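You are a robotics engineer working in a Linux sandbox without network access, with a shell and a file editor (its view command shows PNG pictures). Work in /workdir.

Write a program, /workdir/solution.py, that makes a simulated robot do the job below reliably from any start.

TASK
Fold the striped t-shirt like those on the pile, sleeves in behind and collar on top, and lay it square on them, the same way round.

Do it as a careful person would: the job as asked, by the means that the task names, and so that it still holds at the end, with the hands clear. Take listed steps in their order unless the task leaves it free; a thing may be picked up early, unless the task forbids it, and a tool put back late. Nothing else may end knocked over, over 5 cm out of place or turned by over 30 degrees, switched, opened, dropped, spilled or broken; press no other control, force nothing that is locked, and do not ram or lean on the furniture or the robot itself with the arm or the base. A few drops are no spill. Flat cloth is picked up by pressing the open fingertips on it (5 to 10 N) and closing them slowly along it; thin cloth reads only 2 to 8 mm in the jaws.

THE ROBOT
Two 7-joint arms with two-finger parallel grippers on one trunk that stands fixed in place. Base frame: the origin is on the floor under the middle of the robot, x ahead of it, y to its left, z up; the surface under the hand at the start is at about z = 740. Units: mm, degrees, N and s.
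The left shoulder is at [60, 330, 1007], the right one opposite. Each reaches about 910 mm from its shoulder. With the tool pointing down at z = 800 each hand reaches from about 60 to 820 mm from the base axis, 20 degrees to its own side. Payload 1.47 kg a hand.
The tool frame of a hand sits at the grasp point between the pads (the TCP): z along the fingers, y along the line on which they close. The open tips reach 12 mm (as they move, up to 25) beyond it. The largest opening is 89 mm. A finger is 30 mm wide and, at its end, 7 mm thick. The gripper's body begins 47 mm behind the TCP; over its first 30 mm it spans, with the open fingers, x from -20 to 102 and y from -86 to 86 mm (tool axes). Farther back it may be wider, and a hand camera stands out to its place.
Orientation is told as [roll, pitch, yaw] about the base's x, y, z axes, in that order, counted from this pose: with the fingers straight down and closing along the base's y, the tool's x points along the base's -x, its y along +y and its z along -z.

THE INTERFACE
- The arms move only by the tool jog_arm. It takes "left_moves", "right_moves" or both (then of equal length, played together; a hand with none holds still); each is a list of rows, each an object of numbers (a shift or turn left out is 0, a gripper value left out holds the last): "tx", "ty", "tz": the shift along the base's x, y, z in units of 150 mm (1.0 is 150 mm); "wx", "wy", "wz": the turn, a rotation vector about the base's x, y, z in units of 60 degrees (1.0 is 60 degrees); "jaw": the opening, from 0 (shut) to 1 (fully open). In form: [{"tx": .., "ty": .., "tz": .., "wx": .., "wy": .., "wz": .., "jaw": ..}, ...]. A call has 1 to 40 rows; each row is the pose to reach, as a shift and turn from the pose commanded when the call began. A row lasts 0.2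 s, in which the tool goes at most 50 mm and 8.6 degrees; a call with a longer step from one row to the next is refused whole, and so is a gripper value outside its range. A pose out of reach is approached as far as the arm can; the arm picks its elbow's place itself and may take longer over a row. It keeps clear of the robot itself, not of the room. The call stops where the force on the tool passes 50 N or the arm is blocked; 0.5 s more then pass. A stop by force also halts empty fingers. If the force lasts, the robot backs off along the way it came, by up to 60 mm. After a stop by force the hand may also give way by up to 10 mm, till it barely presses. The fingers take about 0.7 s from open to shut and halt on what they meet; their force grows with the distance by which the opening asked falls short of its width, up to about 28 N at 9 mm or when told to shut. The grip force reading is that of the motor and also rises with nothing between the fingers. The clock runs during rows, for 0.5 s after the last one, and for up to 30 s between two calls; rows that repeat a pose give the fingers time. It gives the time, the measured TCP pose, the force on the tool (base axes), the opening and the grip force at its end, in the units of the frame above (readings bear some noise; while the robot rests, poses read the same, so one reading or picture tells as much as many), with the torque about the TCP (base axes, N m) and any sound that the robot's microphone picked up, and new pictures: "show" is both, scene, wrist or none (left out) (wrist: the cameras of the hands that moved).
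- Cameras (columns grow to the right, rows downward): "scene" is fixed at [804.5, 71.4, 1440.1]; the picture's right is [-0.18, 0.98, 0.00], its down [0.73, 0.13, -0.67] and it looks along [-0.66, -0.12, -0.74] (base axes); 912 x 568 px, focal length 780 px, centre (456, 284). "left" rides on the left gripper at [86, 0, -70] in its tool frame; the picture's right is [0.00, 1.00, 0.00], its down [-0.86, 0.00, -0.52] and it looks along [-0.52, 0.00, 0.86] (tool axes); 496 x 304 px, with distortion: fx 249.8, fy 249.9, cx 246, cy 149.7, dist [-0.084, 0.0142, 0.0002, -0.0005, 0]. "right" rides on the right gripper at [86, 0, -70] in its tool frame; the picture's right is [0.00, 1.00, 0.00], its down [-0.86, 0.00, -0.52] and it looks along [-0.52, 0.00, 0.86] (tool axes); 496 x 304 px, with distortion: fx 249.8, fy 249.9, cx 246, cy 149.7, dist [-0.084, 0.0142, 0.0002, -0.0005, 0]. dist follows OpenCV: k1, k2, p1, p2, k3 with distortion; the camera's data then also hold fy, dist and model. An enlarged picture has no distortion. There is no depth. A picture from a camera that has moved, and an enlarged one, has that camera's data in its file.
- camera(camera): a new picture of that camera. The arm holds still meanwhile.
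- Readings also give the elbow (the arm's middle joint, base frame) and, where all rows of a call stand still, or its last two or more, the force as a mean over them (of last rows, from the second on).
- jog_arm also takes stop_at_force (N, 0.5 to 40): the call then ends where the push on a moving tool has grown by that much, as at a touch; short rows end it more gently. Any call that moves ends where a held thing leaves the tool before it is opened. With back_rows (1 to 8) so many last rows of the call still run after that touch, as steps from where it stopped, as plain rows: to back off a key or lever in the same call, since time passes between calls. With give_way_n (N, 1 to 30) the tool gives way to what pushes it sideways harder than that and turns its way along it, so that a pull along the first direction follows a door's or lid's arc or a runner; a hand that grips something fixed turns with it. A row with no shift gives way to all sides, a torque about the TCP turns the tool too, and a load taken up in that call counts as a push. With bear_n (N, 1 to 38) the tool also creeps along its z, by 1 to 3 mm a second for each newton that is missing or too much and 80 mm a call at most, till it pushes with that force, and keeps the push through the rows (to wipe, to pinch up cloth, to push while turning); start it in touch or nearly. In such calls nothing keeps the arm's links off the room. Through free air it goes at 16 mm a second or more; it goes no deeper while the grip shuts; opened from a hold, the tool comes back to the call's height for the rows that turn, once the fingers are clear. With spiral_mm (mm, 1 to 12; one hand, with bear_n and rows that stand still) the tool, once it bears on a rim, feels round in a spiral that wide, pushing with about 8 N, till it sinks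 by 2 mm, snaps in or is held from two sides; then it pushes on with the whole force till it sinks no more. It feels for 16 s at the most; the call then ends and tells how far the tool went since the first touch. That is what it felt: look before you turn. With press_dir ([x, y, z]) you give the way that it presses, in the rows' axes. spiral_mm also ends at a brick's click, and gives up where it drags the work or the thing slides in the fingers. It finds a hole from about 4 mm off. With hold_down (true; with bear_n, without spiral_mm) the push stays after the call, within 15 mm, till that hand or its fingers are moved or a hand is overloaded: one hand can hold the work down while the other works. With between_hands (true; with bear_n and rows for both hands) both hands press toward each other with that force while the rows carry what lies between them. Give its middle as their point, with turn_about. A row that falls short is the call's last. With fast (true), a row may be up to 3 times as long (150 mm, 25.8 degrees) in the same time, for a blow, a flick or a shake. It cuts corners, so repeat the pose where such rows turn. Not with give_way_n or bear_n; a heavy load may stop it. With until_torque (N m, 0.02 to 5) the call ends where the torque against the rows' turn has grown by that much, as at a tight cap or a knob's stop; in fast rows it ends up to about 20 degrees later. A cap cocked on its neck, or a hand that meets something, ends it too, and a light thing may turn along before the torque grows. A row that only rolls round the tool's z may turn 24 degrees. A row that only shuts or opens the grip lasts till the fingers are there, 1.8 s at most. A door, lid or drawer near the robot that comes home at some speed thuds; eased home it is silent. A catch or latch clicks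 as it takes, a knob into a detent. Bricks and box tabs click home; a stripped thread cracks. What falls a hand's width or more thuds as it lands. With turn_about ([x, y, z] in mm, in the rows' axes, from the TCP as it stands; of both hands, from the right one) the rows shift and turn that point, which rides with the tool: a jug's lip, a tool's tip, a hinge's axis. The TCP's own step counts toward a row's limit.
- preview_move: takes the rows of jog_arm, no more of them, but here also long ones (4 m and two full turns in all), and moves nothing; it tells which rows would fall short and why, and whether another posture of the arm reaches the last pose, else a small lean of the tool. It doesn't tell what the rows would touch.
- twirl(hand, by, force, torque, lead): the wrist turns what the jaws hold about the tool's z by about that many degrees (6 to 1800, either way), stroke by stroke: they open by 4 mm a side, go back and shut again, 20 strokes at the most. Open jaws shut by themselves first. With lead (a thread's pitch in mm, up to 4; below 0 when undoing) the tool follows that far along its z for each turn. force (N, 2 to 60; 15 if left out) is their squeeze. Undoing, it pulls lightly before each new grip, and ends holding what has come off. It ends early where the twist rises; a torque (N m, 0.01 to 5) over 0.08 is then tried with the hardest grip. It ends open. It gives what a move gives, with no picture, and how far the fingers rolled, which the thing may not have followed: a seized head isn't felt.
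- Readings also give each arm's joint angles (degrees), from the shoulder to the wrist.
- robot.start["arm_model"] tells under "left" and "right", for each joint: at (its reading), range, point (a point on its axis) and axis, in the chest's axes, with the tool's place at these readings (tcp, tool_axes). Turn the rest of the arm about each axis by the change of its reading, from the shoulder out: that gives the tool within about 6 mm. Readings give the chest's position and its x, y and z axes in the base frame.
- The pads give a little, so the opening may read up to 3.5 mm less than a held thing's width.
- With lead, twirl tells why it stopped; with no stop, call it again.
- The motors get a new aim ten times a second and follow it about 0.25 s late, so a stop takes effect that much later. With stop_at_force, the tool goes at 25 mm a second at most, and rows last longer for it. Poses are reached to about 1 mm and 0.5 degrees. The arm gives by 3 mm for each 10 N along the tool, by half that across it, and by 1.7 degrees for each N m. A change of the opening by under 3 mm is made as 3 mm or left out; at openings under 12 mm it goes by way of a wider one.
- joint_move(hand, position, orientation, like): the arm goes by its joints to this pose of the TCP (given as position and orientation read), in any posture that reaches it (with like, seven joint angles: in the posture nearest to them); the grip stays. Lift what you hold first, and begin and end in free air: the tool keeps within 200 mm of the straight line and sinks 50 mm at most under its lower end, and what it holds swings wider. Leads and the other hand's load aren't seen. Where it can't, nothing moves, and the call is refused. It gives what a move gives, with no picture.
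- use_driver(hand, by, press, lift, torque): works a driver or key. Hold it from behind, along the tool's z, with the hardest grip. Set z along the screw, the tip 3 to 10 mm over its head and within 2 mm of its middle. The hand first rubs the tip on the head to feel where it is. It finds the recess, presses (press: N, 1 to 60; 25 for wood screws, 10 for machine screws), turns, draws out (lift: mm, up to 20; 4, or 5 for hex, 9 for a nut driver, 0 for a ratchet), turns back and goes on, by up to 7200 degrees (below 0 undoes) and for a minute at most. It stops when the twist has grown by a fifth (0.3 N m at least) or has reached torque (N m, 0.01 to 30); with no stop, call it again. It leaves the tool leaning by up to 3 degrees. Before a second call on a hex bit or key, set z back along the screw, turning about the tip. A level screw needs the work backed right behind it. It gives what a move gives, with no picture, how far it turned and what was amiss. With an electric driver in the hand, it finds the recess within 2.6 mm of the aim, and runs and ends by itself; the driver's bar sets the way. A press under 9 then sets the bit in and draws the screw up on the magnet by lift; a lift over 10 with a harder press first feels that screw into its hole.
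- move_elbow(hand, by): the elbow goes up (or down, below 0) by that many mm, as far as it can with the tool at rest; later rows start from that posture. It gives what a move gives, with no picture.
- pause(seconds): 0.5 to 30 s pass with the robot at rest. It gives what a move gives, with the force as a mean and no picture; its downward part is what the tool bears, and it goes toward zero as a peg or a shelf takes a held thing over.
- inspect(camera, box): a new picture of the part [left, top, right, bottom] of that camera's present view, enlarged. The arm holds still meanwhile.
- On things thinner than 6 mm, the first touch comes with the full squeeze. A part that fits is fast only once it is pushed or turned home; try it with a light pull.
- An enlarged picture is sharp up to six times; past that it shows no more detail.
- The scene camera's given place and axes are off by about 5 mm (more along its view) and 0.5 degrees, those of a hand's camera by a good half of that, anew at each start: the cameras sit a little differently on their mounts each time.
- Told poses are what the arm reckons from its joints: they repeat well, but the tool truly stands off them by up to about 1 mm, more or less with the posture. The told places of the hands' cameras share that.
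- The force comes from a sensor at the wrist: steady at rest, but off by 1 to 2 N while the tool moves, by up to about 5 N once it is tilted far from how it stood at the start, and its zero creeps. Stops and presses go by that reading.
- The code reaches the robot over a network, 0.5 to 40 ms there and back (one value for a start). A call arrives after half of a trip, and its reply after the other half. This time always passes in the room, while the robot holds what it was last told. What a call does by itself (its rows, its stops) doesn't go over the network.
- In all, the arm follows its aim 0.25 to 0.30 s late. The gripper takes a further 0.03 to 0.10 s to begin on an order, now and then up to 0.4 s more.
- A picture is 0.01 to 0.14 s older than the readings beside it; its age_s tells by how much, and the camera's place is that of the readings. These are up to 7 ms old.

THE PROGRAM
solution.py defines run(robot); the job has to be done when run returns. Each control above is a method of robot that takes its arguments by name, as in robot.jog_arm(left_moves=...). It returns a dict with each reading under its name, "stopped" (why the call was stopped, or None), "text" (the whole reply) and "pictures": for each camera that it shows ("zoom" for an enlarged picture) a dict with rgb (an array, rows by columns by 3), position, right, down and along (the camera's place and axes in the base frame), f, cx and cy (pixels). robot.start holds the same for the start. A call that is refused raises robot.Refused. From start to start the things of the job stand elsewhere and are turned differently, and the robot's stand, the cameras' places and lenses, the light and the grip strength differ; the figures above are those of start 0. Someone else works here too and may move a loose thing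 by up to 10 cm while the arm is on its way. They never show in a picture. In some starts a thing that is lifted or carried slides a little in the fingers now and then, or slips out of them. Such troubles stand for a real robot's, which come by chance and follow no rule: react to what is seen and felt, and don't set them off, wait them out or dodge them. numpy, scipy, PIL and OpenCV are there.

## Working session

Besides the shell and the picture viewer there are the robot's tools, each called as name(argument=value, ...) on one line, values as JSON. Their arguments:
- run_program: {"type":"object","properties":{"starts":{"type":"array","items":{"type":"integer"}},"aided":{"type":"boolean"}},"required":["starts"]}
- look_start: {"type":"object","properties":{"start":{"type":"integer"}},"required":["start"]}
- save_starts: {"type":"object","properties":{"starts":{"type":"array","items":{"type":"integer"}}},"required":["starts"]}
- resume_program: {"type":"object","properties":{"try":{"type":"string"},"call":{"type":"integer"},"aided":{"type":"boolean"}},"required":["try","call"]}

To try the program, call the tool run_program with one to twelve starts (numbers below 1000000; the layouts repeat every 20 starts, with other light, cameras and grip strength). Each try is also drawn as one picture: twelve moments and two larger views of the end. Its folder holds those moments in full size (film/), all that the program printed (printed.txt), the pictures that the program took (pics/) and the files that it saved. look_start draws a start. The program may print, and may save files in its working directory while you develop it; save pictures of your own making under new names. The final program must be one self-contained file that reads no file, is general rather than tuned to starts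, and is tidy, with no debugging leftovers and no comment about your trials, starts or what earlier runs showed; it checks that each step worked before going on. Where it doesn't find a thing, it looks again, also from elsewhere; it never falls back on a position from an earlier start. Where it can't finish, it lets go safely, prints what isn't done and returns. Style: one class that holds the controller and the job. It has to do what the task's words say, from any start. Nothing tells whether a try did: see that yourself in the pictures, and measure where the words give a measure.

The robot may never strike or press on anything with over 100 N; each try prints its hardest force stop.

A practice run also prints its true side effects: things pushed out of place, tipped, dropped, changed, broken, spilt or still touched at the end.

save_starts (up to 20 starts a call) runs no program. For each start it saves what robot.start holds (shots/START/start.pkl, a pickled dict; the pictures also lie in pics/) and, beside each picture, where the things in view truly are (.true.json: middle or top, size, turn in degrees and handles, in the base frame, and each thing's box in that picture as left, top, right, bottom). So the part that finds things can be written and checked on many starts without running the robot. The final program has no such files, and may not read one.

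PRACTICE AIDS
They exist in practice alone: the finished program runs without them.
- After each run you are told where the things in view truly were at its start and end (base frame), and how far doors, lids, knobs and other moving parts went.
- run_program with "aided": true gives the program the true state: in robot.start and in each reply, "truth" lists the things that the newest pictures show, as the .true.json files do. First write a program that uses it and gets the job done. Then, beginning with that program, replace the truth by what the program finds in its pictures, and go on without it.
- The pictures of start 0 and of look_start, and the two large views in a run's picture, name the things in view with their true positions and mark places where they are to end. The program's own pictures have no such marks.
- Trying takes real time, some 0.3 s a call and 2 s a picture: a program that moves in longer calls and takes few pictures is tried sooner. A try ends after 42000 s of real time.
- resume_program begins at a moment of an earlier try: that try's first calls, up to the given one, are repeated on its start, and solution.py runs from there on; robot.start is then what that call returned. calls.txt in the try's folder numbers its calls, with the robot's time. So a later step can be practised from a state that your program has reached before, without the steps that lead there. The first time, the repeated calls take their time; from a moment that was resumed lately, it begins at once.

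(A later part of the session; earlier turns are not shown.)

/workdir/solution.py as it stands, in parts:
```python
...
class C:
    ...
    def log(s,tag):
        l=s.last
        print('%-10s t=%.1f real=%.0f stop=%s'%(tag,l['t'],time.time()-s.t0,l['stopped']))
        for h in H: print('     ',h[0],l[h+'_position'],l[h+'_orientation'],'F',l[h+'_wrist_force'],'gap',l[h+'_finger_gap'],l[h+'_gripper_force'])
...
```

```bash
mkdir -p /workdir/dev/v && cd /workdir/dev && cat > main.py <<'E'
"""Fold the striped t-shirt like those on the pile and lay it on them.

The shirt lies face up. Both hands pinch a fold line and lift it till the cloth
beyond it hangs, then lay the line down again so that this cloth goes under. The
two sides are folded that way on the table. The last fold, across the middle, is
carried hanging and laid straight on the pile.

Places on a garment are (u, v, z): u from the hem toward the collar, v to the
left of that and z above the table. Units are mm, degrees and N.
"""
from types import SimpleNamespace as Record

import cv2
import numpy as np
from scipy import ndimage
from scipy.spatial.transform import Rotation

HANDS = ('left', 'right')
SIDE = {'left': 1, 'right': -1}
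TABLE = 740.0
SHOULDER = np.array([60.0, 330.0, 1007.0])
OPEN = 89.0
FINGERTIP = 25.0                        # shut tips beyond the TCP
CAMERA = np.array([-86.0, 0.0, 95.0])   # from the tips of an upright hand
LEAN = {'left': 20, 'right': 15}        # apart, when side by side on the strip
RIDGE = 17.0                            # cloth that a pinch draws in from each side
MAP_X, MAP_Y = np.meshgrid(np.arange(120.0, 900.0), np.arange(-700.0, 560.0), indexing='ij')


class ShirtFolder:
    def __init__(self, robot):
        self.robot = robot
        self.reply = robot.start
        self.gap = {h: robot.start[h + '_finger_gap'] for h in HANDS}
        self.crosswise = False
        self.pile = None
        self.flat = None

    # ---- Geometry

    @staticmethod
    def turn(axis, degrees):
        return Rotation.from_euler(axis, degrees, degrees=True)

    def place(self, frame, u, v, z=0.0):
        """The base point at (u, v, z) of a garment's frame."""
        return np.array([*frame.origin, TABLE]) + self.turn('z', frame.angle).apply([u, v, z])

    @staticmethod
    def local(frame, points):
        """The u and v of base points in a garment's frame."""
        c, s = np.cos(np.radians(frame.angle)), np.sin(np.radians(frame.angle))
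        offset = np.asarray(points)[..., :2] - frame.origin
        return offset @ [c, s], offset @ [-s, c]

    def shifted(self, frame, u, v, angle=0.0):
        return Record(origin=self.place(frame, u, v)[:2], angle=frame.angle + angle)

    @staticmethod
    def in_reach(hand, tip, rotation):
        """Whether the arm is neither stretched out nor folded shut at this pose."""
        up = rotation.apply([0, 0, 1.0])
        wrist = tip + (247 + FINGERTIP) * up - SHOULDER * [1, SIDE[hand], 1]
        along = wrist @ up
        across = np.linalg.norm(wrist - along * up)
        return np.hypot(along, across - 76) < 641 and np.linalg.norm(wrist) > 222

    def tilted(self, tips, rotation, wanted, least, most):
        """Poses at these tips, each with the tilt nearest to the wanted one that is in reach."""
        tilts = sorted(range(least, most + 1), key=lambda t: abs(t - wanted))
        return {h: (tip, rotation(h, next((t for t in tilts if self.in_reach(h, tip, rotation(h, t))), wanted)))
                for h, tip in tips.items()}

    # ---- Motion

    def pose(self, hand):
        """Where the shut fingertips are, and the hand's rotation."""
        rotation = self.turn('xyz', self.reply[hand + '_orientation'])
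        return self.reply[hand + '_position'] - rotation.apply([0, 0, FINGERTIP]), rotation

    def holds(self, hand):
        return self.gap[hand] == 0 and self.reply[hand + '_finger_gap'] > 1.5

    def rows(self, ways, step):
        """Cut waypoints into rows of (tip, rotation, gap) for each hand that moves."""
        hands = [h for h in HANDS if any(h in way for way in ways)] or HANDS
        now = {h: (*self.pose(h), self.gap[h]) for h in hands}
        rows = []
        for way in ways:
            goal = {h: (*way.get(h, now[h][:2]), way.get('gap', now[h][2])) for h in hands}
            shift = {h: goal[h][0] - now[h][0] for h in hands}
            spin = {h: (goal[h][1] * now[h][1].inv()).as_rotvec() for h in hands}
            count = int(np.ceil(max(way.get('rows', 1),
                                    *(np.linalg.norm(shift[h]) / way.get('step', step) for h in hands),
                                    *(np.degrees(np.linalg.norm(spin[h])) / 8 for h in hands))))
            for part in np.arange(1, count + 1) / count:
                rows.append({h: (now[h][0] + part * shift[h], Rotation.from_rotvec(part * spin[h]) * now[h][1],
                                 None if goal[h][2] == now[h][2] else now[h][2] + part * (goal[h][2] - now[h][2]))
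                             for h in hands})
            now = goal
        return rows

    def move(self, *ways, step=44, **options):
        """Go through waypoints: {hand: (tip, rotation), 'gap': .., 'step': .., 'rows': ..}.

        Returns whether the hands got there without a stop.
        """
        rows = self.rows(ways, step)
        for first in range(0, len(rows), 40):
            batch, moves = rows[first:first + 40], {}
            for hand in batch[0]:
                # A hand that presses is commanded a little deeper than it stands.
                push = self.reply[hand + '_wrist_force'][2]
                start = np.array(self.reply[hand + '_position']) - [0, 0, 0.4 * push if push > 2.5 else 0]
                undo = self.pose(hand)[1].inv()
                moves[hand + '_moves'] = []
                for tip, rotation, gap in (row[hand] for row in batch):
                    shift = (tip + rotation.apply([0, 0, FINGERTIP]) - start) / 150
                    spin = np.degrees((rotation * undo).as_rotvec()) / 60
                    row = dict(zip(('tx', 'ty', 'tz', 'wx', 'wy', 'wz'), map(float, (*shift, *spin))))
                    if gap is not None:
                        row['jaw'] = float(np.clip(gap / OPEN, 0, 1))
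                        self.gap[hand] = gap
                    moves[hand + '_moves'].append(row)
            self.reply = self.robot.jog_arm(**moves, **options)
            if self.reply['stopped']:
                return False
            for hand, (tip, rotation, _) in batch[-1].items():
                at, stands = self.pose(hand)
                if np.linalg.norm(at - tip) > 12 or (stands * rotation.inv()).magnitude() > 0.1:
                    return False
        return True

    def travel(self, *ways):
        if not (self.move(*ways) or self.move(ways[-1])):
            raise RuntimeError('the hands could not get where they were needed')

    def rise(self, height):
        """Take both hands straight up to at least this height."""
        poses = {h: self.pose(h) for h in HANDS}
        self.move({h: (np.r_[tip[:2], max(tip[2], TABLE + height)], rotation) for h, (tip, rotation) in poses.items()})

    def set_crosswise(self, crosswise):
        """Turn both hands a quarter to the left, or back; the right wrist has to go the long way."""
        if crosswise != self.crosswise:
            parts = (0, 1 / 3, 2 / 3, 1)[::1 if crosswise else -1]
            self.travel(*({h: (np.array([430, SIDE[h] * 180, TABLE + 220]), self.turn('z', part * whole))
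                           for h, whole in zip(HANDS, (90, -270))} for part in parts))
            self.crosswise = crosswise

    def pinch(self, poses, gap):
        """Press the open tips on the cloth and close them along it."""
        def at(height, **more):
            return {**{h: (tip + [0, 0, height], rotation) for h, (tip, rotation) in poses.items()}, **more}

        self.travel(at(10, step=25))
        closing = [at(2 + 0.15 * (i % 2 == 0), gap=g) for i, g in enumerate(g for g in (40, 30, 22, 14, 0) if g < gap)]
        self.move(at(2, rows=2), at(2, rows=2), *closing, at(2), bear_n=7, press_dir=[0, 0, -1])
        return all(map(self.holds, poses))

    def let_go(self):
        self.move({'gap': 40, 'rows': 3})
        self.rise(130)

    # ---- Vision

    @staticmethod
    def project(picture, points):
        """The pixels at which a picture shows base points."""
        offset = points - picture['position']
        depth = np.maximum(offset @ picture['along'], 1e-3)
        x, y = offset @ picture['right'] / depth, offset @ picture['down'] / depth
        x, y = np.clip(x, -1.5, 1.5), np.clip(y, -1.5, 1.5)
        k1, k2, p1, p2, k3 = picture.get('dist', np.zeros(5))
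        r = x * x + y * y
        gain = 1 + r * (k1 + r * (k2 + r * k3))
        x, y = x * gain + 2 * p1 * x * y + p2 * (r + 2 * x * x), y * gain + p1 * (r + 2 * y * y) + 2 * p2 * x * y
        return np.stack([picture['cx'] + picture['f'] * x,
                         picture['cy'] + picture.get('fy', picture['f']) * y], -1).astype(np.float32)

    @staticmethod
    def grown(mask, radius):
        """A mask grown by so many pixels, or shrunk for a radius below zero."""
        disk = cv2.getStructuringElement(cv2.MORPH_ELLIPSE, (2 * abs(radius) + 1,) * 2)
        return (cv2.dilate if radius > 0 else cv2.erode)(mask.astype(np.uint8), disk) > 0

    def clear_of_fingers(self, hand, picture):
        tip, rotation = self.pose(hand)
        half = self.reply[hand + '_finger_gap'] / 2
        end = 12 if half > 35 else 0
        hidden = np.zeros(picture['rgb'].shape[:2], np.uint8)
        for side in (-1, 1):
            corners = [[x, side * (half + out), z] for x in (-18, 18)
                       for out, z in ((-2, end - 2), (10, end - 2), (-2, 55), (28, 55))]
            pixels = self.project(picture, tip + rotation.apply(corners))
            cv2.fillConvexPoly(hidden, cv2.convexHull(pixels.astype(np.int32)), 1)
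        return ~self.grown(hidden, 6)

    def view(self, hand, height):
        """A hand's picture as a map from above, 1 mm a pixel, of what lies at this height."""
        picture = self.robot.camera(camera=hand)['pictures'][hand]
        pixels = self.project(picture, np.stack([MAP_X, MAP_Y, np.full_like(MAP_X, TABLE + height)], -1))
        rgb = cv2.remap(picture['rgb'], pixels, None, cv2.INTER_LINEAR, borderMode=cv2.BORDER_REPLICATE)
        rgb = cv2.GaussianBlur(rgb.astype(np.float32) + 6, (0, 0), 1)
        seen = cv2.remap(self.clear_of_fingers(hand, picture).astype(np.uint8), pixels, None, cv2.INTER_NEAREST) > 0
        warmth, redness = np.log(rgb[..., 0] / rgb[..., 2]), np.log(rgb[..., 0] / rgb[..., 1])
        light = np.log(rgb.mean(2))
        detail = light - cv2.GaussianBlur(light, (0, 0), 9)
        wood = seen & (cv2.GaussianBlur(abs(detail), (0, 0), 9) < 0.06)
        if not wood.any():
            raise RuntimeError('the table is not in view')
        # The colours count against those of the table, which carry the same cast.
        warmth, redness, level = (a - np.median(a[wood]) for a in (warmth, redness, light))
        cool = seen & (warmth < -0.27)
        navy = cool & (detail < -0.12)
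        cloth = cool & self.grown(cool & (level > -0.3), 12) & self.grown(navy, 40)
        logo = seen & (redness > 0.35) & (level > -0.8)
        cloth = ndimage.binary_fill_holes(self.grown(self.grown(cloth | logo & self.grown(cloth, 25), 2), -2))
        return Record(eye=picture['position'], height=height, seen=seen, light=light, navy=navy, logo=logo,
                      cloth=self.grown(self.grown(cloth, -3), 3))

    def garments(self, view):
        """The striped things in a view, each with a frame at its middle and square to its stripes."""
        labels, count = ndimage.label(view.cloth)
        along_x, along_y = np.gradient(cv2.GaussianBlur(view.light, (0, 0), 1.5))
        found = []
        for label in range(1, count + 1):
            mask = labels == label
            if mask.sum() < 12000 or not 0.1 < view.navy[mask].mean() < 0.6:
                continue
            stripes = self.grown(mask, -8) & ~self.grown(view.logo, 6)
            angle = np.degrees(np.angle(((along_x + 1j * along_y)[stripes] ** 2).sum())) / 2
            points = np.c_[MAP_X[mask], MAP_Y[mask]]
            red = points[view.logo[mask]]
            edge = self.grown(mask, 3) & ~mask
            found.append(Record(origin=points.mean(0), angle=angle, points=points, mask=mask, view=view,
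                                logo=red.mean(0) if len(red) > 400 else None, hidden=1 - view.seen[edge].mean()))
        return found

    @staticmethod
    def extent(stations, along, across):
        """The least and the greatest value across, at each station along."""
        slices = [across[abs(along - station) <= 3] for station in stations]
        return np.array([(s.min(), s.max()) if len(s) else (0, 0) for s in slices]).T

    def measure(self, garment, first, last):
        """A frame at the near edge, midway between the sides as they run over this part of the length."""
        frame = garment
        for _ in range(2):
            u, v = self.local(frame, garment.points)
            stations = u.min() + np.ptp(u) * np.linspace(first, last, 15)
            right, left = self.extent(stations, u, v)
            slope, offset = np.polyfit(stations, (right + left) / 2, 1)
            frame = self.shifted(frame, 0, offset, np.degrees(np.arctan(slope)))
        u, v = self.local(frame, garment.points)
        width = np.median(left - right)
        near = np.median(self.extent(np.linspace(-0.3, 0.3, 9) * width, v, u)[0])
        return Record(**vars(self.shifted(frame, near, 0)), width=width, length=u.max() - near, span=np.ptp(v))

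    @staticmethod
    def mean(records):
        return Record(**{key: np.mean([getattr(r, key) for r in records], 0) for key in vars(records[0])})

    def eyes_at(self, point, angle, pitch=0):
        """The pose that puts a hand's camera at a point."""
        rotation = self.turn('z', angle) * self.turn('y', pitch)
        return point - rotation.apply(CAMERA), rotation

    def search(self):
        """Sweep the table with both cameras for the open shirt and the pile."""
        self.rise(200)
        shirt = pile = None
        for x, y in ((235, -135), (330, -135), (235, 40), (330, -280), (150, -135)):
            self.move({**{h: self.eyes_at(np.array([x, y + SIDE[h] * 195, TABLE + 430]), 0) for h in HANDS}, 'gap': OPEN})
            sightings = [g for h in HANDS for g in self.garments(self.view(h, 15)) if g.logo is not None]
            for garment in sorted(sightings, key=lambda g: -g.hidden):
                if len(garment.points) > 60000:
                    shirt = garment
                elif garment.hidden < 0.1 and len(garment.points) < 45000:
                    pile = garment
            if shirt and pile:
                return shirt, pile
        raise RuntimeError('the %s was not found' % ('pile' if shirt else 'open shirt'))

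    def look_down_on(self, guess, height):
        """The folded garment near a guess of its middle, as the right hand sees it from straight above."""
        for lift in (300, 380, 440):
            self.move({'right': self.eyes_at(self.place(guess, -15, 0, height + lift), guess.angle, 20), 'gap': OPEN})
            near = [g for g in self.garments(self.view('right', height))
                    if np.linalg.norm(g.origin - guess.origin) < 160 and len(g.points) < 55000]
            if near:
                guess = min(near, key=lambda g: np.linalg.norm(g.origin - guess.origin))
                if guess.hidden < 0.02 and np.linalg.norm(guess.origin - guess.view.eye[:2]) < 60:
                    return guess
        raise RuntimeError('the pile could not be seen from above')

    def measure_pile(self, sighting):
        """Size and frame of the top shirt, and its height from where two sight lines to its logo meet."""
        height = 30
        top = self.look_down_on(sighting, height)
        if top.logo is not None:
            lines = [np.r_[g.logo, TABLE + g.view.height] - g.view.eye for g in (sighting, top)]
            if np.linalg.norm(np.cross(*(line / np.linalg.norm(line) for line in lines))) > 0.25:
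                far = np.linalg.lstsq(np.c_[lines[0], -lines[1]], top.view.eye - sighting.view.eye, rcond=None)[0]
                height = np.clip((top.view.eye + far[1] * lines[1])[2] - TABLE, 15, 120) - 5
                top = self.look_down_on(top, height)
        pile = self.measure(top, 0.2, 0.75)
        pile.height, pile.top = height + 10, top
        pile.middle = self.shifted(pile, pile.length / 2, 0)
        return pile

    def look_at_shirt(self, hem):
        """The shirt on the table, as each hand sees it from above its hem."""
        self.set_crosswise(False)
        for back, height in ((20, 460), (50, 500), (-10, 500)):
            self.move({**{h: self.eyes_at(self.place(hem, -back, SIDE[h] * 115, height), hem.angle) for h in HANDS},
                       'gap': OPEN})
            middle, sightings = self.place(hem, 175, 0)[:2], []
            for hand in HANDS:
                large = [g for g in self.garments(self.view(hand, 5)) if len(g.points) > 36000
                         and np.linalg.norm(g.origin - self.pile.middle.origin) > 100]
                sightings += sorted(large, key=lambda g: np.linalg.norm(g.origin - middle))[:1]
            clear = [g for g in sightings if g.hidden < 0.2 and g.logo is not None]
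            if len(clear) == 2:
                return clear
            if sightings:
                hem = self.shifted(sightings[0], -175, 0)
        if clear:
            return clear
        raise RuntimeError('the shirt could not be seen lying face up')

    def own_frame(self, garment):
        """The frame at the hem, on the line that runs through the logo square to the stripes."""
        frame = Record(origin=garment.logo, angle=garment.angle)
        u, v = self.local(frame, garment.points)
        return self.shifted(frame, np.median(self.extent(np.linspace(-45, 45, 9), v, u)[0]), 0)

    def side_edge(self, sightings, side):
        """How far a side's edge lies from the middle line, from the hem to the shoulder."""
        stations = np.linspace(0.04, 0.86, 20) * self.flat.length
        edges = [self.extent(stations, *self.local(self.own_frame(g), g.points))[(side + 1) // 2] for g in sightings]
        return side * np.mean(edges, 0)

    def unmoved(self, sightings):
        """Whether the hands, close above the shirt, see it where it was last seen from higher up."""
        inside = self.grown(np.logical_and.reduce([g.mask for g in sightings]), -10)
        outside = ~self.grown(np.logical_or.reduce([g.view.cloth | ~g.view.seen for g in sightings]), 10)
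        wrong = 0
        for hand in HANDS:
            view = self.view(hand, 6)
            tip = self.pose(hand)[0]
            close = self.grown(view.seen, -8) & (np.hypot(MAP_X - tip[0], MAP_Y - tip[1]) < 170)
            wrong += (close & np.where(view.cloth, outside, inside)).sum()
        self.note('unmoved', wrong)
        return wrong < 2500

    # ---- The job

    def note(self, *what):
        pass

    def is_folded(self, sightings, side):
        edge = self.side_edge(sightings, side)
        self.note('edge', side, edge.round())
        return abs(edge - self.pile.width / 2).max() < 22

    def fold_side(self, sightings, side):
        """Fold one side, with its sleeve, in behind."""
        frame = self.mean([self.own_frame(g) for g in sightings])
        half = self.pile.width / 2 + 1
        hands = HANDS[::side]
        grips = {hands[0]: (self.flat.length - 57, half), hands[1]: (22, half - 3)}

        def rotation(_, tilt):
            return self.turn('z', frame.angle) * self.turn('x', -side * tilt)

        def way(inward, z, tilt, **more):
            tips = {h: self.place(frame, u, side * (v - inward), z) for h, (u, v) in grips.items()}
            return {**self.tilted(tips, rotation, tilt, -10, 45), **more}

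        poses = way(0, 0, 0)
        self.travel(*({**{h: (tip + [0, 0, z], r) for h, (tip, r) in poses.items()}, 'gap': 40} for z in (170, 50)))
        if not self.unmoved(sightings):
            return self.rise(170)
        if not self.pinch(poses, 40):
            return self.let_go()
        # The hanging sleeve has to pass over the other one, which lies bare meanwhile.
        top = self.flat.span / 2 - half - RIDGE + 28
        path = [way(3, 15, 0), way(29, 60, 0), way(62, top - 30, 0), way(85, top, 0), way(120, top + 2, 10, step=20),
                way(103, top - 27, 15, step=20), way(15, 34, 33, step=20), way(-12, 13, 33, step=20)]
        if not self.move(*path, step=25):
            self.move(*path[-2:])
        self.move(way(-12, 16, 33, gap=18), way(-14, 16, 33), way(-42, 25, 33), way(-62, 80, 33), step=20)
        self.rise(170)

    def crosswise_way(self, frame, u, z, tilt, **more):
        """Both hands side by side on a line across a garment, tilted toward its collar."""
        def rotation(hand, tilt):
            return (self.turn('z', frame.angle) * self.turn('y', -tilt)
                    * self.turn('x', -SIDE[hand] * LEAN[hand]) * self.turn('z', 90))

        tips = {h: self.place(frame, u, SIDE[h] * max(self.pile.width / 2 - 26, 53), z) for h in HANDS}
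        poses = self.tilted(tips, rotation, tilt, -15, 62)
        for shared in sorted(range(-15, 63), key=lambda t: abs(t - tilt)):
            if all(self.in_reach(h, tips[h], rotation(h, shared)) for h in HANDS):
                poses = {h: (tips[h], rotation(h, shared)) for h in HANDS}
                break
        return {**poses, **more}

    def fold_onto_pile(self, sightings):
        """Lift the strip by its middle and lay it on the pile, hem under and collar on top."""
        strip = self.mean([self.measure(g, 0.06, 0.85) for g in sightings])
        self.note('strip', vars(strip))
        middle = 0.485 * strip.length
        self.set_crosswise(True)
        self.travel(self.crosswise_way(strip, middle, 190, 0, gap=50), self.crosswise_way(strip, middle, 65, 0))
        if not self.unmoved(sightings):
            self.rise(170)
            return False
        if not self.pinch(self.crosswise_way(strip, middle, 8, 0), 50):
            self.let_go()
            return False
        hang = middle - 20
        pile, top = self.pile, self.pile.height
        end = 25

        def way(u, z, tilt, **more):
            return self.crosswise_way(pile, end + u, top + z, tilt, **more)

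        carried = self.move(self.crosswise_way(strip, middle, 25, 0), self.crosswise_way(strip, middle + 6, 100, 0),
                            self.crosswise_way(strip, middle + 12, top + hang + 30, 10), step=30)
        carried = carried and self.move(way(hang - 5, hang + 30, 20), step=35)
        if not (carried and all(map(self.holds, HANDS))):
            raise RuntimeError('the shirt was not carried to the pile')
        self.move(way(hang - 8, hang, 20), way(hang - 38, hang - 16, 18), way(0.44 * hang, 0.63 * hang, 15),
                  way(20, 48, 10), way(0, 26, 8), step=22)
        self.move(way(-2, 28, 8, gap=36), way(-8, 32, 8), way(-18, 72, 6), way(10, 150, 0), step=20)
        return True

    def check_pile(self):
        """Compare the shirt on the pile with the one that was on top before."""
        self.set_crosswise(False)
        top = self.look_down_on(self.pile.middle, self.pile.height + 18)
        laid = self.measure(top, 0.15, 0.75)
        u, v = self.local(self.pile, top.points)
        edges = np.array([u.min(), u.max() - self.pile.length, v.min() + self.pile.span / 2, v.max() - self.pile.span / 2])
        self.note('laid', vars(laid), edges.round(), top.logo is not None and np.round(self.local(laid, top.logo)))
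        if top.logo is None or abs(edges).max() > 25:
            raise RuntimeError('the shirt does not lie square on the pile')

    def job(self):
        shirt, pile = self.search()
        self.pile = self.measure_pile(pile)
        self.note('pile', {k: v for k, v in vars(self.pile).items() if k != 'top'})
        sightings = self.look_at_shirt(self.own_frame(shirt))
        self.flat = self.mean([self.measure(g, 0.05, 0.5) for g in sightings])
        self.flat.span = 2 * np.mean([abs(self.local(self.own_frame(g), g.points)[1]).max() for g in sightings])
        self.note('flat', vars(self.flat))
        # A fold draws the shirt toward its side, so far to the left the right side comes first.
        order = (-1, 1) if shirt.origin[1] > 100 else (1, -1)
        for _ in range(7):
            unfolded = [side for side in order if not self.is_folded(sightings, side)]
            if unfolded:
                self.fold_side(sightings, unfolded[0])
            elif self.fold_onto_pile(sightings):
                return self.check_pile()
            sightings = self.look_at_shirt(self.own_frame(sightings[0]))
        raise RuntimeError('the shirt could not be folded')

    def run(self):
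        try:
            self.job()
        except (RuntimeError, self.robot.Refused) as error:
            print('Not done:', error)
            self.let_go()


def run(robot):
    ShirtFolder(robot).run()
E
cat > dbg.py <<'E'


import time, pickle
class Dbg(ShirtFolder):
    t0=time.time(); nv=0
    def note(self,*what):
        f=lambda w: {k:(np.round(v,1).tolist() if not isinstance(v,Record) else f(vars(v))) for k,v in w.items()} if isinstance(w,dict) else (np.round(w,1).tolist() if isinstance(w,np.ndarray) else w)
        print('>>',*map(f,what),flush=True)
    def move(self,*ways,**kw):
        import sys
        ok=super().move(*ways,**kw); l=self.reply; fr=sys._getframe(1)
        if fr.f_code.co_name=='travel': fr=sys._getframe(2)
        note=[x for x in l['text'].split('\n') if not x.startswith(('t:','left_','right_','chest','left joints','right joints','pictures'))]
        print('%s:%d t=%.1f real=%.0f %s'%(fr.f_code.co_name,fr.f_lineno,l['t'],time.time()-self.t0,'' if ok else 'FAIL'),' | '.join('%s g%.1f F%.0f'%(np.round(l[h+'_position']).astype(int).tolist(),l[h+'_finger_gap'],np.linalg.norm(l[h+'_wrist_force'])) for h in HANDS),*note,flush=True)
        if not ok: print('    joints',l['left_joint angles'],l['right_joint angles'])
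        return ok
    def view(self,hand,height):
        v=super().view(hand,height); self.nv+=1
        im=cv2.cvtColor(np.clip(np.exp(v.light)*1.2,0,255).astype('u1'),cv2.COLOR_GRAY2BGR); im[~v.seen]//=3; im[v.logo]=(0,0,255)
        cv2.drawContours(im,cv2.findContours(v.cloth.astype('u1'),cv2.RETR_LIST,cv2.CHAIN_APPROX_NONE)[0],-1,(0,255,0),1)
        cv2.imwrite('map%02d_%s.jpg'%(self.nv,hand),im[::-1,::-1]); return v
    def truth(self):
        r=self.robot.camera(camera='scene')
        for t in r.get('truth',[]):
            if t['name']=='striped t-shirt': print('   TRUE',t['centre'],t['own_corners'],'neck',t['neck'],'top',t['top_z'],t['lies_open'])
    def look_at_shirt(self,hem):
        s=super().look_at_shirt(hem); self.truth(); self.note('frames',*[vars(self.own_frame(g)) for g in s],[round(g.hidden,2) for g in s]); return s
def run(robot):
    Dbg(robot).run()
E
cat > mkd.sh <<'E'
#!/bin/bash
cd /workdir/dev; cat main.py dbg.py $1 > ../solution.py; python3 -m py_compile ../solution.py
E
chmod +x mkd.sh
cat > stop1.py <<'E'
def _p(self,poses,gap): self.note('pinch',{h:p[0] for h,p in poses.items()}); raise RuntimeError('dry')
Dbg.pinch=_p
E
./mkd.sh stop1.py
```

```text
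(no output)
```

run_program(starts=[101,108,114,116], aided=true)

```text
start 101: the program ran to its end; ended at 16 s after 17 calls; force stops 0; side effects: none; picture: runs/015_start101/film.png
truly, at the start (base frame, mm): striped t-shirt middle [544.0, -54.0, 742.0], its own corners (two of the hem, then the upper outer ends) [[354.0, 71.0, 742.0], [369.0, -198.0, 744.0], [642.0, -258.0, 743.0], [620.0, 160.0, 743.0]], the middle of its top edge [704.0, -45.0, 742.0], 100% lying open; folded striped t-shirt middle [512.0, -404.0, 770.0], turned -109.0 degrees; folded striped t-shirt middle [520.0, -410.0, 750.0], turned -111.0 degrees
truly, at the end (base frame, mm): striped t-shirt middle [544.0, -54.0, 742.0], its own corners (two of the hem, then the upper outer ends) [[354.0, 71.0, 742.0], [369.0, -198.0, 744.0], [642.0, -258.0, 743.0], [620.0, 160.0, 743.0]], the middle of its top edge [704.0, -45.0, 742.0], 100% lying open; wicker basket middle [870.0, 390.0, 805.0], turned -87.0 degrees
rise:141 t=0.8 real=2  [442, 137, 1050] g88.8 F0 | [490, -295, 1034] g88.8 F0
search:274 t=2.3 real=6  [320, 60, 1100] g88.8 F0 | [321, -330, 1100] g88.8 F1
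look_down_on:288 t=5.1 real=16  [321, 60, 1100] g88.8 F0 | [556, -418, 974] g88.8 F0
look_down_on:288 t=6.2 real=21  [320, 60, 1100] g88.8 F0 | [548, -416, 977] g88.8 F0
>> pile {'origin': [427.9, -376.5], 'angle': -18.0, 'width': 157.5, 'length': 172.6, 'span': 159.7, 'height': 42.6, 'middle': {'origin': [510.0, -403.2], 'angle': -18.0}}
look_at_shirt:316 t=9.2 real=29  [414, 55, 1130] g88.8 F0 | [426, -175, 1130] g88.8 F0
   TRUE [544.0, -54.0, 742.0] [[354.0, 71.0, 742.0], [369.0, -198.0, 744.0], [642.0, -258.0, 743.0], [620.0, 160.0, 743.0]] neck [704.0, -45.0, 742.0] top 749.0 1.0
>> frames {'origin': [357.4, -66.5], 'angle': 3.0999999046325684} {'origin': [358.9, -64.8], 'angle': 3.299999952316284} [np.float64(0.02), np.float64(0.0)]
>> flat {'origin': [357.9, -65.5], 'angle': 3.2, 'width': 269.1, 'length': 355.2, 'span': 431.4}
>> edge 1 [135.0, 135.0, 134.0, 135.0, 135.0, 134.0, 135.0, 135.0, 135.0, 134.0, 135.0, 135.0, 179.0, 189.0, 198.0, 208.0, 215.0, 207.0, 176.0, 150.0]
>> edge -1 [135.0, 134.0, 134.0, 135.0, 135.0, 135.0, 135.0, 135.0, 135.0, 134.0, 135.0, 135.0, 180.0, 189.0, 200.0, 209.0, 216.0, 206.0, 177.0, 150.0]
fold_side:382 t=13.4 real=44  [652, 30, 815] g40.4 F0 | [376, 12, 815] g40.4 F0
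>> unmoved 0
>> pinch {'left': [651.4, 30.7, 740.0], 'right': [375.8, 12.2, 740.0]}
Not done: dry
let_go:162 t=15.1 real=51  [652, 30, 815] g40.4 F0 | [376, 12, 815] g40.4 F0
rise:141 t=16.2 real=55  [651, 31, 896] g40.4 F0 | [376, 13, 895] g40.4 F1

start 108: the program ran to its end; ended at 18 s after 17 calls; force stops 0; side effects: none; picture: runs/015_start108/film.png
truly, at the start (base frame, mm): striped t-shirt middle [470.0, 123.0, 742.0], its own corners (two of the hem, then the upper outer ends) [[300.0, 272.0, 742.0], [277.0, 4.0, 744.0], [539.0, -93.0, 743.0], [575.0, 323.0, 743.0]], the middle of its top edge [630.0, 109.0, 742.0], 100% lying open; folded striped t-shirt middle [370.0, -228.0, 770.0], turned -122.0 degrees; folded striped t-shirt middle [378.0, -228.0, 750.0], turned -125.0 degrees
truly, at the end (base frame, mm): striped t-shirt middle [470.0, 123.0, 742.0], its own corners (two of the hem, then the upper outer ends) [[300.0, 272.0, 742.0], [277.0, 4.0, 744.0], [539.0, -93.0, 743.0], [575.0, 323.0, 743.0]], the middle of its top edge [630.0, 109.0, 742.0], 100% lying open; folded striped t-shirt middle [370.0, -228.0, 770.0], turned -122.0 degrees; folded striped t-shirt middle [378.0, -228.0, 750.0], turned -125.0 degrees
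rise:141 t=0.8 real=2  [377, 267, 1072] g88.8 F0 | [461, -37, 1041] g88.8 F0
search:274 t=3.8 real=10  [321, 61, 1101] g88.8 F0 | [322, -330, 1100] g88.8 F0
look_down_on:288 t=6.1 real=19  [321, 61, 1101] g88.8 F0 | [408, -245, 975] g88.8 F1
look_down_on:288 t=8.0 real=25  [321, 61, 1101] g88.8 F0 | [403, -249, 971] g88.8 F0
>> pile {'origin': [294.5, -182.3], 'angle': -31.5, 'width': 159.3, 'length': 174.0, 'span': 161.9, 'height': 36.4, 'middle': {'origin': [368.7, -227.8], 'angle': -31.5}}
look_at_shirt:316 t=11.3 real=34  [360, 248, 1130] g88.8 F1 | [341, 20, 1131] g88.8 F1
   TRUE [470.0, 123.0, 742.0] [[300.0, 272.0, 742.0], [277.0, 4.0, 744.0], [539.0, -93.0, 743.0], [575.0, 323.0, 743.0]] neck [630.0, 109.0, 742.0] top 749.0 1.0
>> frames {'origin': [285.9, 140.2], 'angle': -5.0} {'origin': [285.4, 136.1], 'angle': -4.400000095367432} [np.float64(0.01), np.float64(0.0)]
>> flat {'origin': [285.6, 137.5], 'angle': -4.7, 'width': 270.1, 'length': 355.5, 'span': 432.5}
>> edge -1 [136.0, 136.0, 135.0, 135.0, 136.0, 135.0, 135.0, 136.0, 136.0, 135.0, 136.0, 136.0, 180.0, 189.0, 199.0, 208.0, 216.0, 208.0, 179.0, 152.0]
>> edge 1 [134.0, 134.0, 134.0, 134.0, 135.0, 134.0, 134.0, 134.0, 134.0, 134.0, 135.0, 134.0, 178.0, 188.0, 199.0, 208.0, 214.0, 205.0, 176.0, 150.0]
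fold_side:382 t=15.4 real=50  [301, 60, 815] g39.7 F1 | [576, 34, 814] g39.7 F0
>> unmoved 0
>> pinch {'right': [576.6, 33.4, 740.0], 'left': [301.2, 59.0, 740.0]}
Not done: dry
let_go:162 t=17.2 real=58  [301, 60, 815] g39.7 F1 | [576, 34, 814] g39.7 F0
rise:141 t=18.2 real=62  [301, 60, 895] g39.7 F0 | [576, 34, 895] g39.7 F1

start 114: the program ran to its end; ended at 14 s after 17 calls; force stops 0; side effects: none; picture: runs/015_start114/film.png
truly, at the start (base frame, mm): striped t-shirt middle [448.0, 45.0, 742.0], its own corners (two of the hem, then the upper outer ends) [[241.0, 135.0, 742.0], [302.0, -127.0, 744.0], [581.0, -139.0, 743.0], [486.0, 268.0, 743.0]], the middle of its top edge [605.0, 82.0, 742.0], 100% lying open; folded striped t-shirt middle [366.0, -347.0, 770.0], turned -125.0 degrees; folded striped t-shirt middle [374.0, -346.0, 750.0], turned -127.0 degrees
truly, at the end (base frame, mm): striped t-shirt middle [448.0, 45.0, 742.0], its own corners (two of the hem, then the upper outer ends) [[241.0, 135.0, 742.0], [302.0, -127.0, 744.0], [581.0, -139.0, 743.0], [486.0, 268.0, 743.0]], the middle of its top edge [605.0, 82.0, 742.0], 100% lying open
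rise:141 t=0.8 real=2  [424, 186, 1035] g88.8 F0 | [432, -167, 1059] g88.8 F0
search:274 t=2.3 real=7  [320, 61, 1100] g88.8 F0 | [321, -330, 1100] g88.8 F0
look_down_on:288 t=4.5 real=16  [320, 60, 1100] g88.8 F0 | [404, -371, 975] g88.8 F1
look_down_on:288 t=5.7 real=20  [320, 60, 1100] g88.8 F0 | [398, -370, 980] g88.8 F0
>> pile {'origin': [295.4, -299.8], 'angle': -34.7, 'width': 153.4, 'length': 166.6, 'span': 155.5, 'height': 45.4, 'middle': {'origin': [363.8, -347.2], 'angle': -34.7}}
look_at_shirt:316 t=8.1 real=26  [308, 133, 1130] g88.8 F0 | [360, -89, 1130] g88.8 F0
   TRUE [448.0, 45.0, 742.0] [[241.0, 135.0, 742.0], [302.0, -127.0, 744.0], [581.0, -139.0, 743.0], [486.0, 268.0, 743.0]] neck [605.0, 82.0, 742.0] top 749.0 1.0
>> frames {'origin': [269.3, 5.8], 'angle': 13.199999809265137} {'origin': [272.2, -1.0], 'angle': 13.300000190734863} [np.float64(0.0), np.float64(0.0)]
>> flat {'origin': [270.6, 3.6], 'angle': 13.1, 'width': 268.3, 'length': 353.7, 'span': 428.1}
>> edge 1 [135.0, 135.0, 134.0, 135.0, 135.0, 135.0, 135.0, 135.0, 135.0, 135.0, 135.0, 135.0, 178.0, 187.0, 197.0, 206.0, 214.0, 207.0, 180.0, 153.0]
>> edge -1 [133.0, 133.0, 132.0, 133.0, 133.0, 133.0, 133.0, 133.0, 133.0, 133.0, 134.0, 134.0, 177.0, 188.0, 198.0, 208.0, 214.0, 203.0, 174.0, 147.0]
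fold_side:382 t=11.3 real=38  [542, 146, 815] g39.6 F0 | [275, 79, 815] g40.4 F1
>> unmoved 0
>> pinch {'left': [541.7, 146.0, 740.0], 'right': [275.0, 80.1, 740.0]}
Not done: dry
let_go:162 t=13.1 real=45  [542, 146, 815] g39.6 F0 | [275, 79, 815] g40.4 F0
rise:141 t=14.0 real=47  [541, 146, 895] g39.6 F1 | [275, 79, 894] g40.4 F0

start 116: the program ran to its end; ended at 17 s after 17 calls; force stops 0; side effects: none; picture: runs/015_start116/film.png
truly, at the start (base frame, mm): striped t-shirt middle [496.0, 13.0, 742.0], its own corners (two of the hem, then the upper outer ends) [[299.0, 123.0, 742.0], [333.0, -144.0, 744.0], [610.0, -184.0, 743.0], [557.0, 231.0, 743.0]], the middle of its top edge [656.0, 33.0, 742.0], 100% lying open; folded striped t-shirt middle [379.0, -311.0, 770.0], turned -115.0 degrees; folded striped t-shirt middle [387.0, -314.0, 750.0], turned -118.0 degrees
truly, at the end (base frame, mm): striped t-shirt middle [496.0, 13.0, 742.0], its own corners (two of the hem, then the upper outer ends) [[299.0, 123.0, 742.0], [333.0, -144.0, 744.0], [610.0, -184.0, 743.0], [557.0, 231.0, 743.0]], the middle of its top edge [656.0, 33.0, 742.0], 100% lying open; folded striped t-shirt middle [379.0, -311.0, 770.0], turned -115.0 degrees; folded striped t-shirt middle [387.0, -314.0, 750.0], turned -118.0 degrees
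rise:141 t=0.8 real=2  [402, 229, 1040] g88.9 F0 | [445, -127, 1054] g88.9 F0
search:274 t=3.3 real=8  [321, 60, 1100] g88.9 F0 | [322, -329, 1100] g88.9 F0
look_down_on:288 t=6.0 real=18  [321, 60, 1100] g88.9 F0 | [420, -326, 976] g88.9 F0
look_down_on:288 t=7.3 real=22  [321, 60, 1100] g88.9 F0 | [417, -325, 974] g88.9 F0
>> pile {'origin': [301.5, -273.6], 'angle': -24.7, 'width': 158.3, 'length': 172.6, 'span': 160.5, 'height': 40.1, 'middle': {'origin': [380.0, -309.6], 'angle': -24.7}}
look_at_shirt:316 t=10.2 real=29  [364, 112, 1130] g88.9 F0 | [394, -117, 1130] g88.9 F0
   TRUE [496.0, 13.0, 742.0] [[299.0, 123.0, 742.0], [333.0, -144.0, 744.0], [610.0, -184.0, 743.0], [557.0, 231.0, 743.0]] neck [656.0, 33.0, 742.0] top 749.0 1.0
>> frames {'origin': [315.7, -11.1], 'angle': 7.300000190734863} {'origin': [315.7, -11.7], 'angle': 7.400000095367432} [np.float64(0.01), np.float64(0.0)]
>> flat {'origin': [315.7, -10.6], 'angle': 7.3, 'width': 269.4, 'length': 355.1, 'span': 430.9}
>> edge 1 [136.0, 136.0, 135.0, 136.0, 136.0, 135.0, 136.0, 136.0, 135.0, 135.0, 136.0, 136.0, 179.0, 189.0, 199.0, 208.0, 215.0, 207.0, 182.0, 155.0]
>> edge -1 [134.0, 134.0, 133.0, 134.0, 134.0, 134.0, 134.0, 134.0, 134.0, 134.0, 135.0, 135.0, 179.0, 189.0, 199.0, 209.0, 215.0, 204.0, 175.0, 151.0]
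fold_side:382 t=13.3 real=40  [602, 107, 815] g39.8 F1 | [328, 68, 816] g40.6 F1
>> unmoved 0
>> pinch {'left': [601.0, 106.4, 740.0], 'right': [327.6, 67.9, 740.0]}
Not done: dry
let_go:162 t=15.8 real=47  [601, 107, 814] g39.8 F0 | [327, 68, 815] g40.2 F0
rise:141 t=16.7 real=51  [601, 107, 895] g39.8 F0 | [328, 69, 896] g40.2 F0
```

```bash
cd /workdir/dev && python3 - <<'E'
s=open('main.py').read()
s=s.replace("- TABLE, 15, 120) - 5","- TABLE, 15, 120) - 8").replace("height + 10, top","height + 13, top").replace("RIDGE + 28","RIDGE + 24")
open('main.py','w').write(s)
d=open('dbg.py').read()
d=d.replace("import time, pickle","import time, pickle, builtins\n_log=open('log.txt','w')\ndef P(*a,**k): builtins.print(*a,file=_log,flush=True)")
d=d.replace("print('>>'","P('>>'").replace("print('%s:%d","P('%s:%d").replace("print('    joints","P('    joints").replace("print('   TRUE","P('   TRUE")
d=d.replace("[round(g.hidden,2) for g in s]","[round(float(g.hidden),2) for g in s]").replace("np.round(v,1).tolist()","np.round(np.float64(v),1).tolist()")
open('dbg.py','w').write(d)
E
./mkd.sh
```

```text
(no output)
```

run_program(starts=[101,103,108,110,114,116,119,100], aided=true)

```text
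start 101: the program ran to its end; ended at 111 s after 52 calls; force stops 0; side effects: none; picture: runs/016_start101/film.png
truly, at the start (base frame, mm): striped t-shirt middle [544.0, -54.0, 742.0], its own corners (two of the hem, then the upper outer ends) [[354.0, 71.0, 742.0], [369.0, -198.0, 744.0], [642.0, -258.0, 743.0], [620.0, 160.0, 743.0]], the middle of its top edge [704.0, -45.0, 742.0], 100% lying open; folded striped t-shirt middle [512.0, -404.0, 770.0], turned -109.0 degrees; folded striped t-shirt middle [520.0, -410.0, 750.0], turned -111.0 degrees
truly, at the end (base frame, mm): striped t-shirt middle [505.0, -401.0, 793.0], its own corners (two of the hem, then the upper outer ends) [[585.0, -385.0, 791.0], [558.0, -468.0, 788.0], [549.0, -405.0, 787.0], [551.0, -376.0, 790.0]], the middle of its top edge [591.0, -425.0, 782.0], 32% lying open; folded striped t-shirt middle [512.0, -404.0, 770.0], turned -109.0 degrees; folded striped t-shirt middle [520.0, -410.0, 750.0], turned -111.0 degrees

start 103: the program ran to its end; ended at 43 s after 28 calls; force stops 0; side effects: none; picture: runs/016_start103/film.png
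truly, at the start (base frame, mm): striped t-shirt middle [474.0, 64.0, 742.0], its own corners (two of the hem, then the upper outer ends) [[272.0, 165.0, 742.0], [318.0, -100.0, 744.0], [597.0, -127.0, 743.0], [525.0, 285.0, 743.0]], the middle of its top edge [633.0, 92.0, 742.0], 100% lying open; folded striped t-shirt middle [538.0, -367.0, 770.0], turned -116.0 degrees; folded striped t-shirt middle [546.0, -370.0, 750.0], turned -119.0 degrees
truly, at the end (base frame, mm): striped t-shirt middle [474.0, 73.0, 745.0], its own corners (two of the hem, then the upper outer ends) [[287.0, 100.0, 742.0], [313.0, -67.0, 742.0], [593.0, -96.0, 743.0], [543.0, 93.0, 741.0]], the middle of its top edge [626.0, 122.0, 742.0], 81% lying open; folded striped t-shirt middle [538.0, -367.0, 770.0], turned -116.0 degrees; folded striped t-shirt middle [546.0, -370.0, 750.0], turned -119.0 degrees
Not done: the hands could not get where they were needed

start 108: the program ran to its end; ended at 105 s after 51 calls; force stops 0; side effects: none; picture: runs/016_start108/film.png
truly, at the start (base frame, mm): striped t-shirt middle [470.0, 123.0, 742.0], its own corners (two of the hem, then the upper outer ends) [[300.0, 272.0, 742.0], [277.0, 4.0, 744.0], [539.0, -93.0, 743.0], [575.0, 323.0, 743.0]], the middle of its top edge [630.0, 109.0, 742.0], 100% lying open; folded striped t-shirt middle [370.0, -228.0, 770.0], turned -122.0 degrees; folded striped t-shirt middle [378.0, -228.0, 750.0], turned -125.0 degrees
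truly, at the end (base frame, mm): striped t-shirt middle [362.0, -221.0, 794.0], its own corners (two of the hem, then the upper outer ends) [[450.0, -212.0, 786.0], [392.0, -302.0, 792.0], [386.0, -250.0, 788.0], [420.0, -236.0, 788.0]], the middle of its top edge [437.0, -268.0, 782.0], 32% lying open; folded striped t-shirt middle [370.0, -228.0, 770.0], turned -122.0 degrees; folded striped t-shirt middle [378.0, -228.0, 750.0], turned -125.0 degrees

start 110: the program ran to its end; ended at 107 s after 52 calls; force stops 0; side effects: none; picture: runs/016_start110/film.png
truly, at the start (base frame, mm): striped t-shirt middle [445.0, 166.0, 742.0], its own corners (two of the hem, then the upper outer ends) [[243.0, 268.0, 742.0], [289.0, 2.0, 744.0], [567.0, -26.0, 743.0], [497.0, 386.0, 743.0]], the middle of its top edge [604.0, 193.0, 742.0], 100% lying open; folded striped t-shirt middle [512.0, -229.0, 770.0], turned -85.0 degrees; folded striped t-shirt middle [521.0, -222.0, 750.0], turned -87.0 degrees
truly, at the end (base frame, mm): striped t-shirt middle [505.0, -226.0, 794.0], its own corners (two of the hem, then the upper outer ends) [[573.0, -149.0, 784.0], [576.0, -265.0, 788.0], [538.0, -216.0, 788.0], [551.0, -240.0, 799.0]], the middle of its top edge [596.0, -208.0, 782.0], 31% lying open; folded striped t-shirt middle [512.0, -229.0, 770.0], turned -85.0 degrees; folded striped t-shirt middle [521.0, -222.0, 750.0], turned -87.0 degrees

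start 114: the program ran to its end; ended at 101 s after 52 calls; force stops 0; side effects: none; picture: runs/016_start114/film.png
truly, at the start (base frame, mm): striped t-shirt middle [448.0, 45.0, 742.0], its own corners (two of the hem, then the upper outer ends) [[241.0, 135.0, 742.0], [302.0, -127.0, 744.0], [581.0, -139.0, 743.0], [486.0, 268.0, 743.0]], the middle of its top edge [605.0, 82.0, 742.0], 100% lying open; folded striped t-shirt middle [366.0, -347.0, 770.0], turned -125.0 degrees; folded striped t-shirt middle [374.0, -346.0, 750.0], turned -127.0 degrees
truly, at the end (base frame, mm): striped t-shirt middle [421.0, -210.0, 772.0], its own corners (two of the hem, then the upper outer ends) [[460.0, -192.0, 742.0], [339.0, -242.0, 750.0], [426.0, -228.0, 747.0], [426.0, -222.0, 741.0]], the middle of its top edge [402.0, -268.0, 742.0], 22% lying open; folded striped t-shirt middle [366.0, -347.0, 770.0], turned -125.0 degrees; folded striped t-shirt middle [374.0, -346.0, 750.0], turned -127.0 degrees
Not done: the hands could not get where they were needed

start 116: the program ran to its end; ended at 101 s after 51 calls; force stops 0; side effects: none; picture: runs/016_start116/film.png
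truly, at the start (base frame, mm): striped t-shirt middle [496.0, 13.0, 742.0], its own corners (two of the hem, then the upper outer ends) [[299.0, 123.0, 742.0], [333.0, -144.0, 744.0], [610.0, -184.0, 743.0], [557.0, 231.0, 743.0]], the middle of its top edge [656.0, 33.0, 742.0], 100% lying open; folded striped t-shirt middle [379.0, -311.0, 770.0], turned -115.0 degrees; folded striped t-shirt middle [387.0, -314.0, 750.0], turned -118.0 degrees
truly, at the end (base frame, mm): striped t-shirt middle [387.0, -305.0, 794.0], its own corners (two of the hem, then the upper outer ends) [[477.0, -265.0, 768.0], [419.0, -360.0, 792.0], [424.0, -331.0, 791.0], [452.0, -292.0, 788.0]], the middle of its top edge [466.0, -346.0, 771.0], 33% lying open; folded striped t-shirt middle [379.0, -311.0, 770.0], turned -115.0 degrees; folded striped t-shirt middle [387.0, -314.0, 750.0], turned -118.0 degrees

start 119: the program ran to its end; ended at 101 s after 52 calls; force stops 0; side effects: none; picture: runs/016_start119/film.png
truly, at the start (base frame, mm): striped t-shirt middle [470.0, -37.0, 742.0], its own corners (two of the hem, then the upper outer ends) [[295.0, 107.0, 742.0], [281.0, -162.0, 744.0], [547.0, -250.0, 743.0], [568.0, 167.0, 743.0]], the middle of its top edge [630.0, -45.0, 742.0], 100% lying open; folded striped t-shirt middle [354.0, -413.0, 770.0], turned -80.0 degrees; folded striped t-shirt middle [363.0, -402.0, 750.0], turned -82.0 degrees
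truly, at the end (base frame, mm): striped t-shirt middle [348.0, -413.0, 794.0], its own corners (two of the hem, then the upper outer ends) [[410.0, -340.0, 787.0], [420.0, -433.0, 793.0], [394.0, -391.0, 792.0], [376.0, -413.0, 785.0]], the middle of its top edge [436.0, -395.0, 782.0], 31% lying open; folded striped t-shirt middle [354.0, -413.0, 770.0], turned -80.0 degrees; folded striped t-shirt middle [363.0, -402.0, 750.0], turned -82.0 degrees

start 100: the program ran to its end; ended at 101 s after 51 calls; force stops 0; side effects: none; picture: runs/016_start100/film.png
truly, at the start (base frame, mm): striped t-shirt middle [461.0, -4.0, 742.0], its own corners (two of the hem, then the upper outer ends) [[267.0, 112.0, 742.0], [292.0, -156.0, 744.0], [568.0, -204.0, 743.0], [528.0, 212.0, 743.0]], the middle of its top edge [621.0, 11.0, 742.0], 100% lying open; folded striped t-shirt middle [414.0, -357.0, 770.0], turned -104.0 degrees; folded striped t-shirt middle [422.0, -363.0, 750.0], turned -107.0 degrees
truly, at the end (base frame, mm): striped t-shirt middle [402.0, -359.0, 793.0], its own corners (two of the hem, then the upper outer ends) [[477.0, -325.0, 788.0], [437.0, -471.0, 770.0], [448.0, -366.0, 788.0], [420.0, -357.0, 785.0]], the middle of its top edge [496.0, -376.0, 782.0], 33% lying open; folded striped t-shirt middle [414.0, -357.0, 770.0], turned -104.0 degrees; folded striped t-shirt middle [422.0, -363.0, 750.0], turned -107.0 degrees
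```

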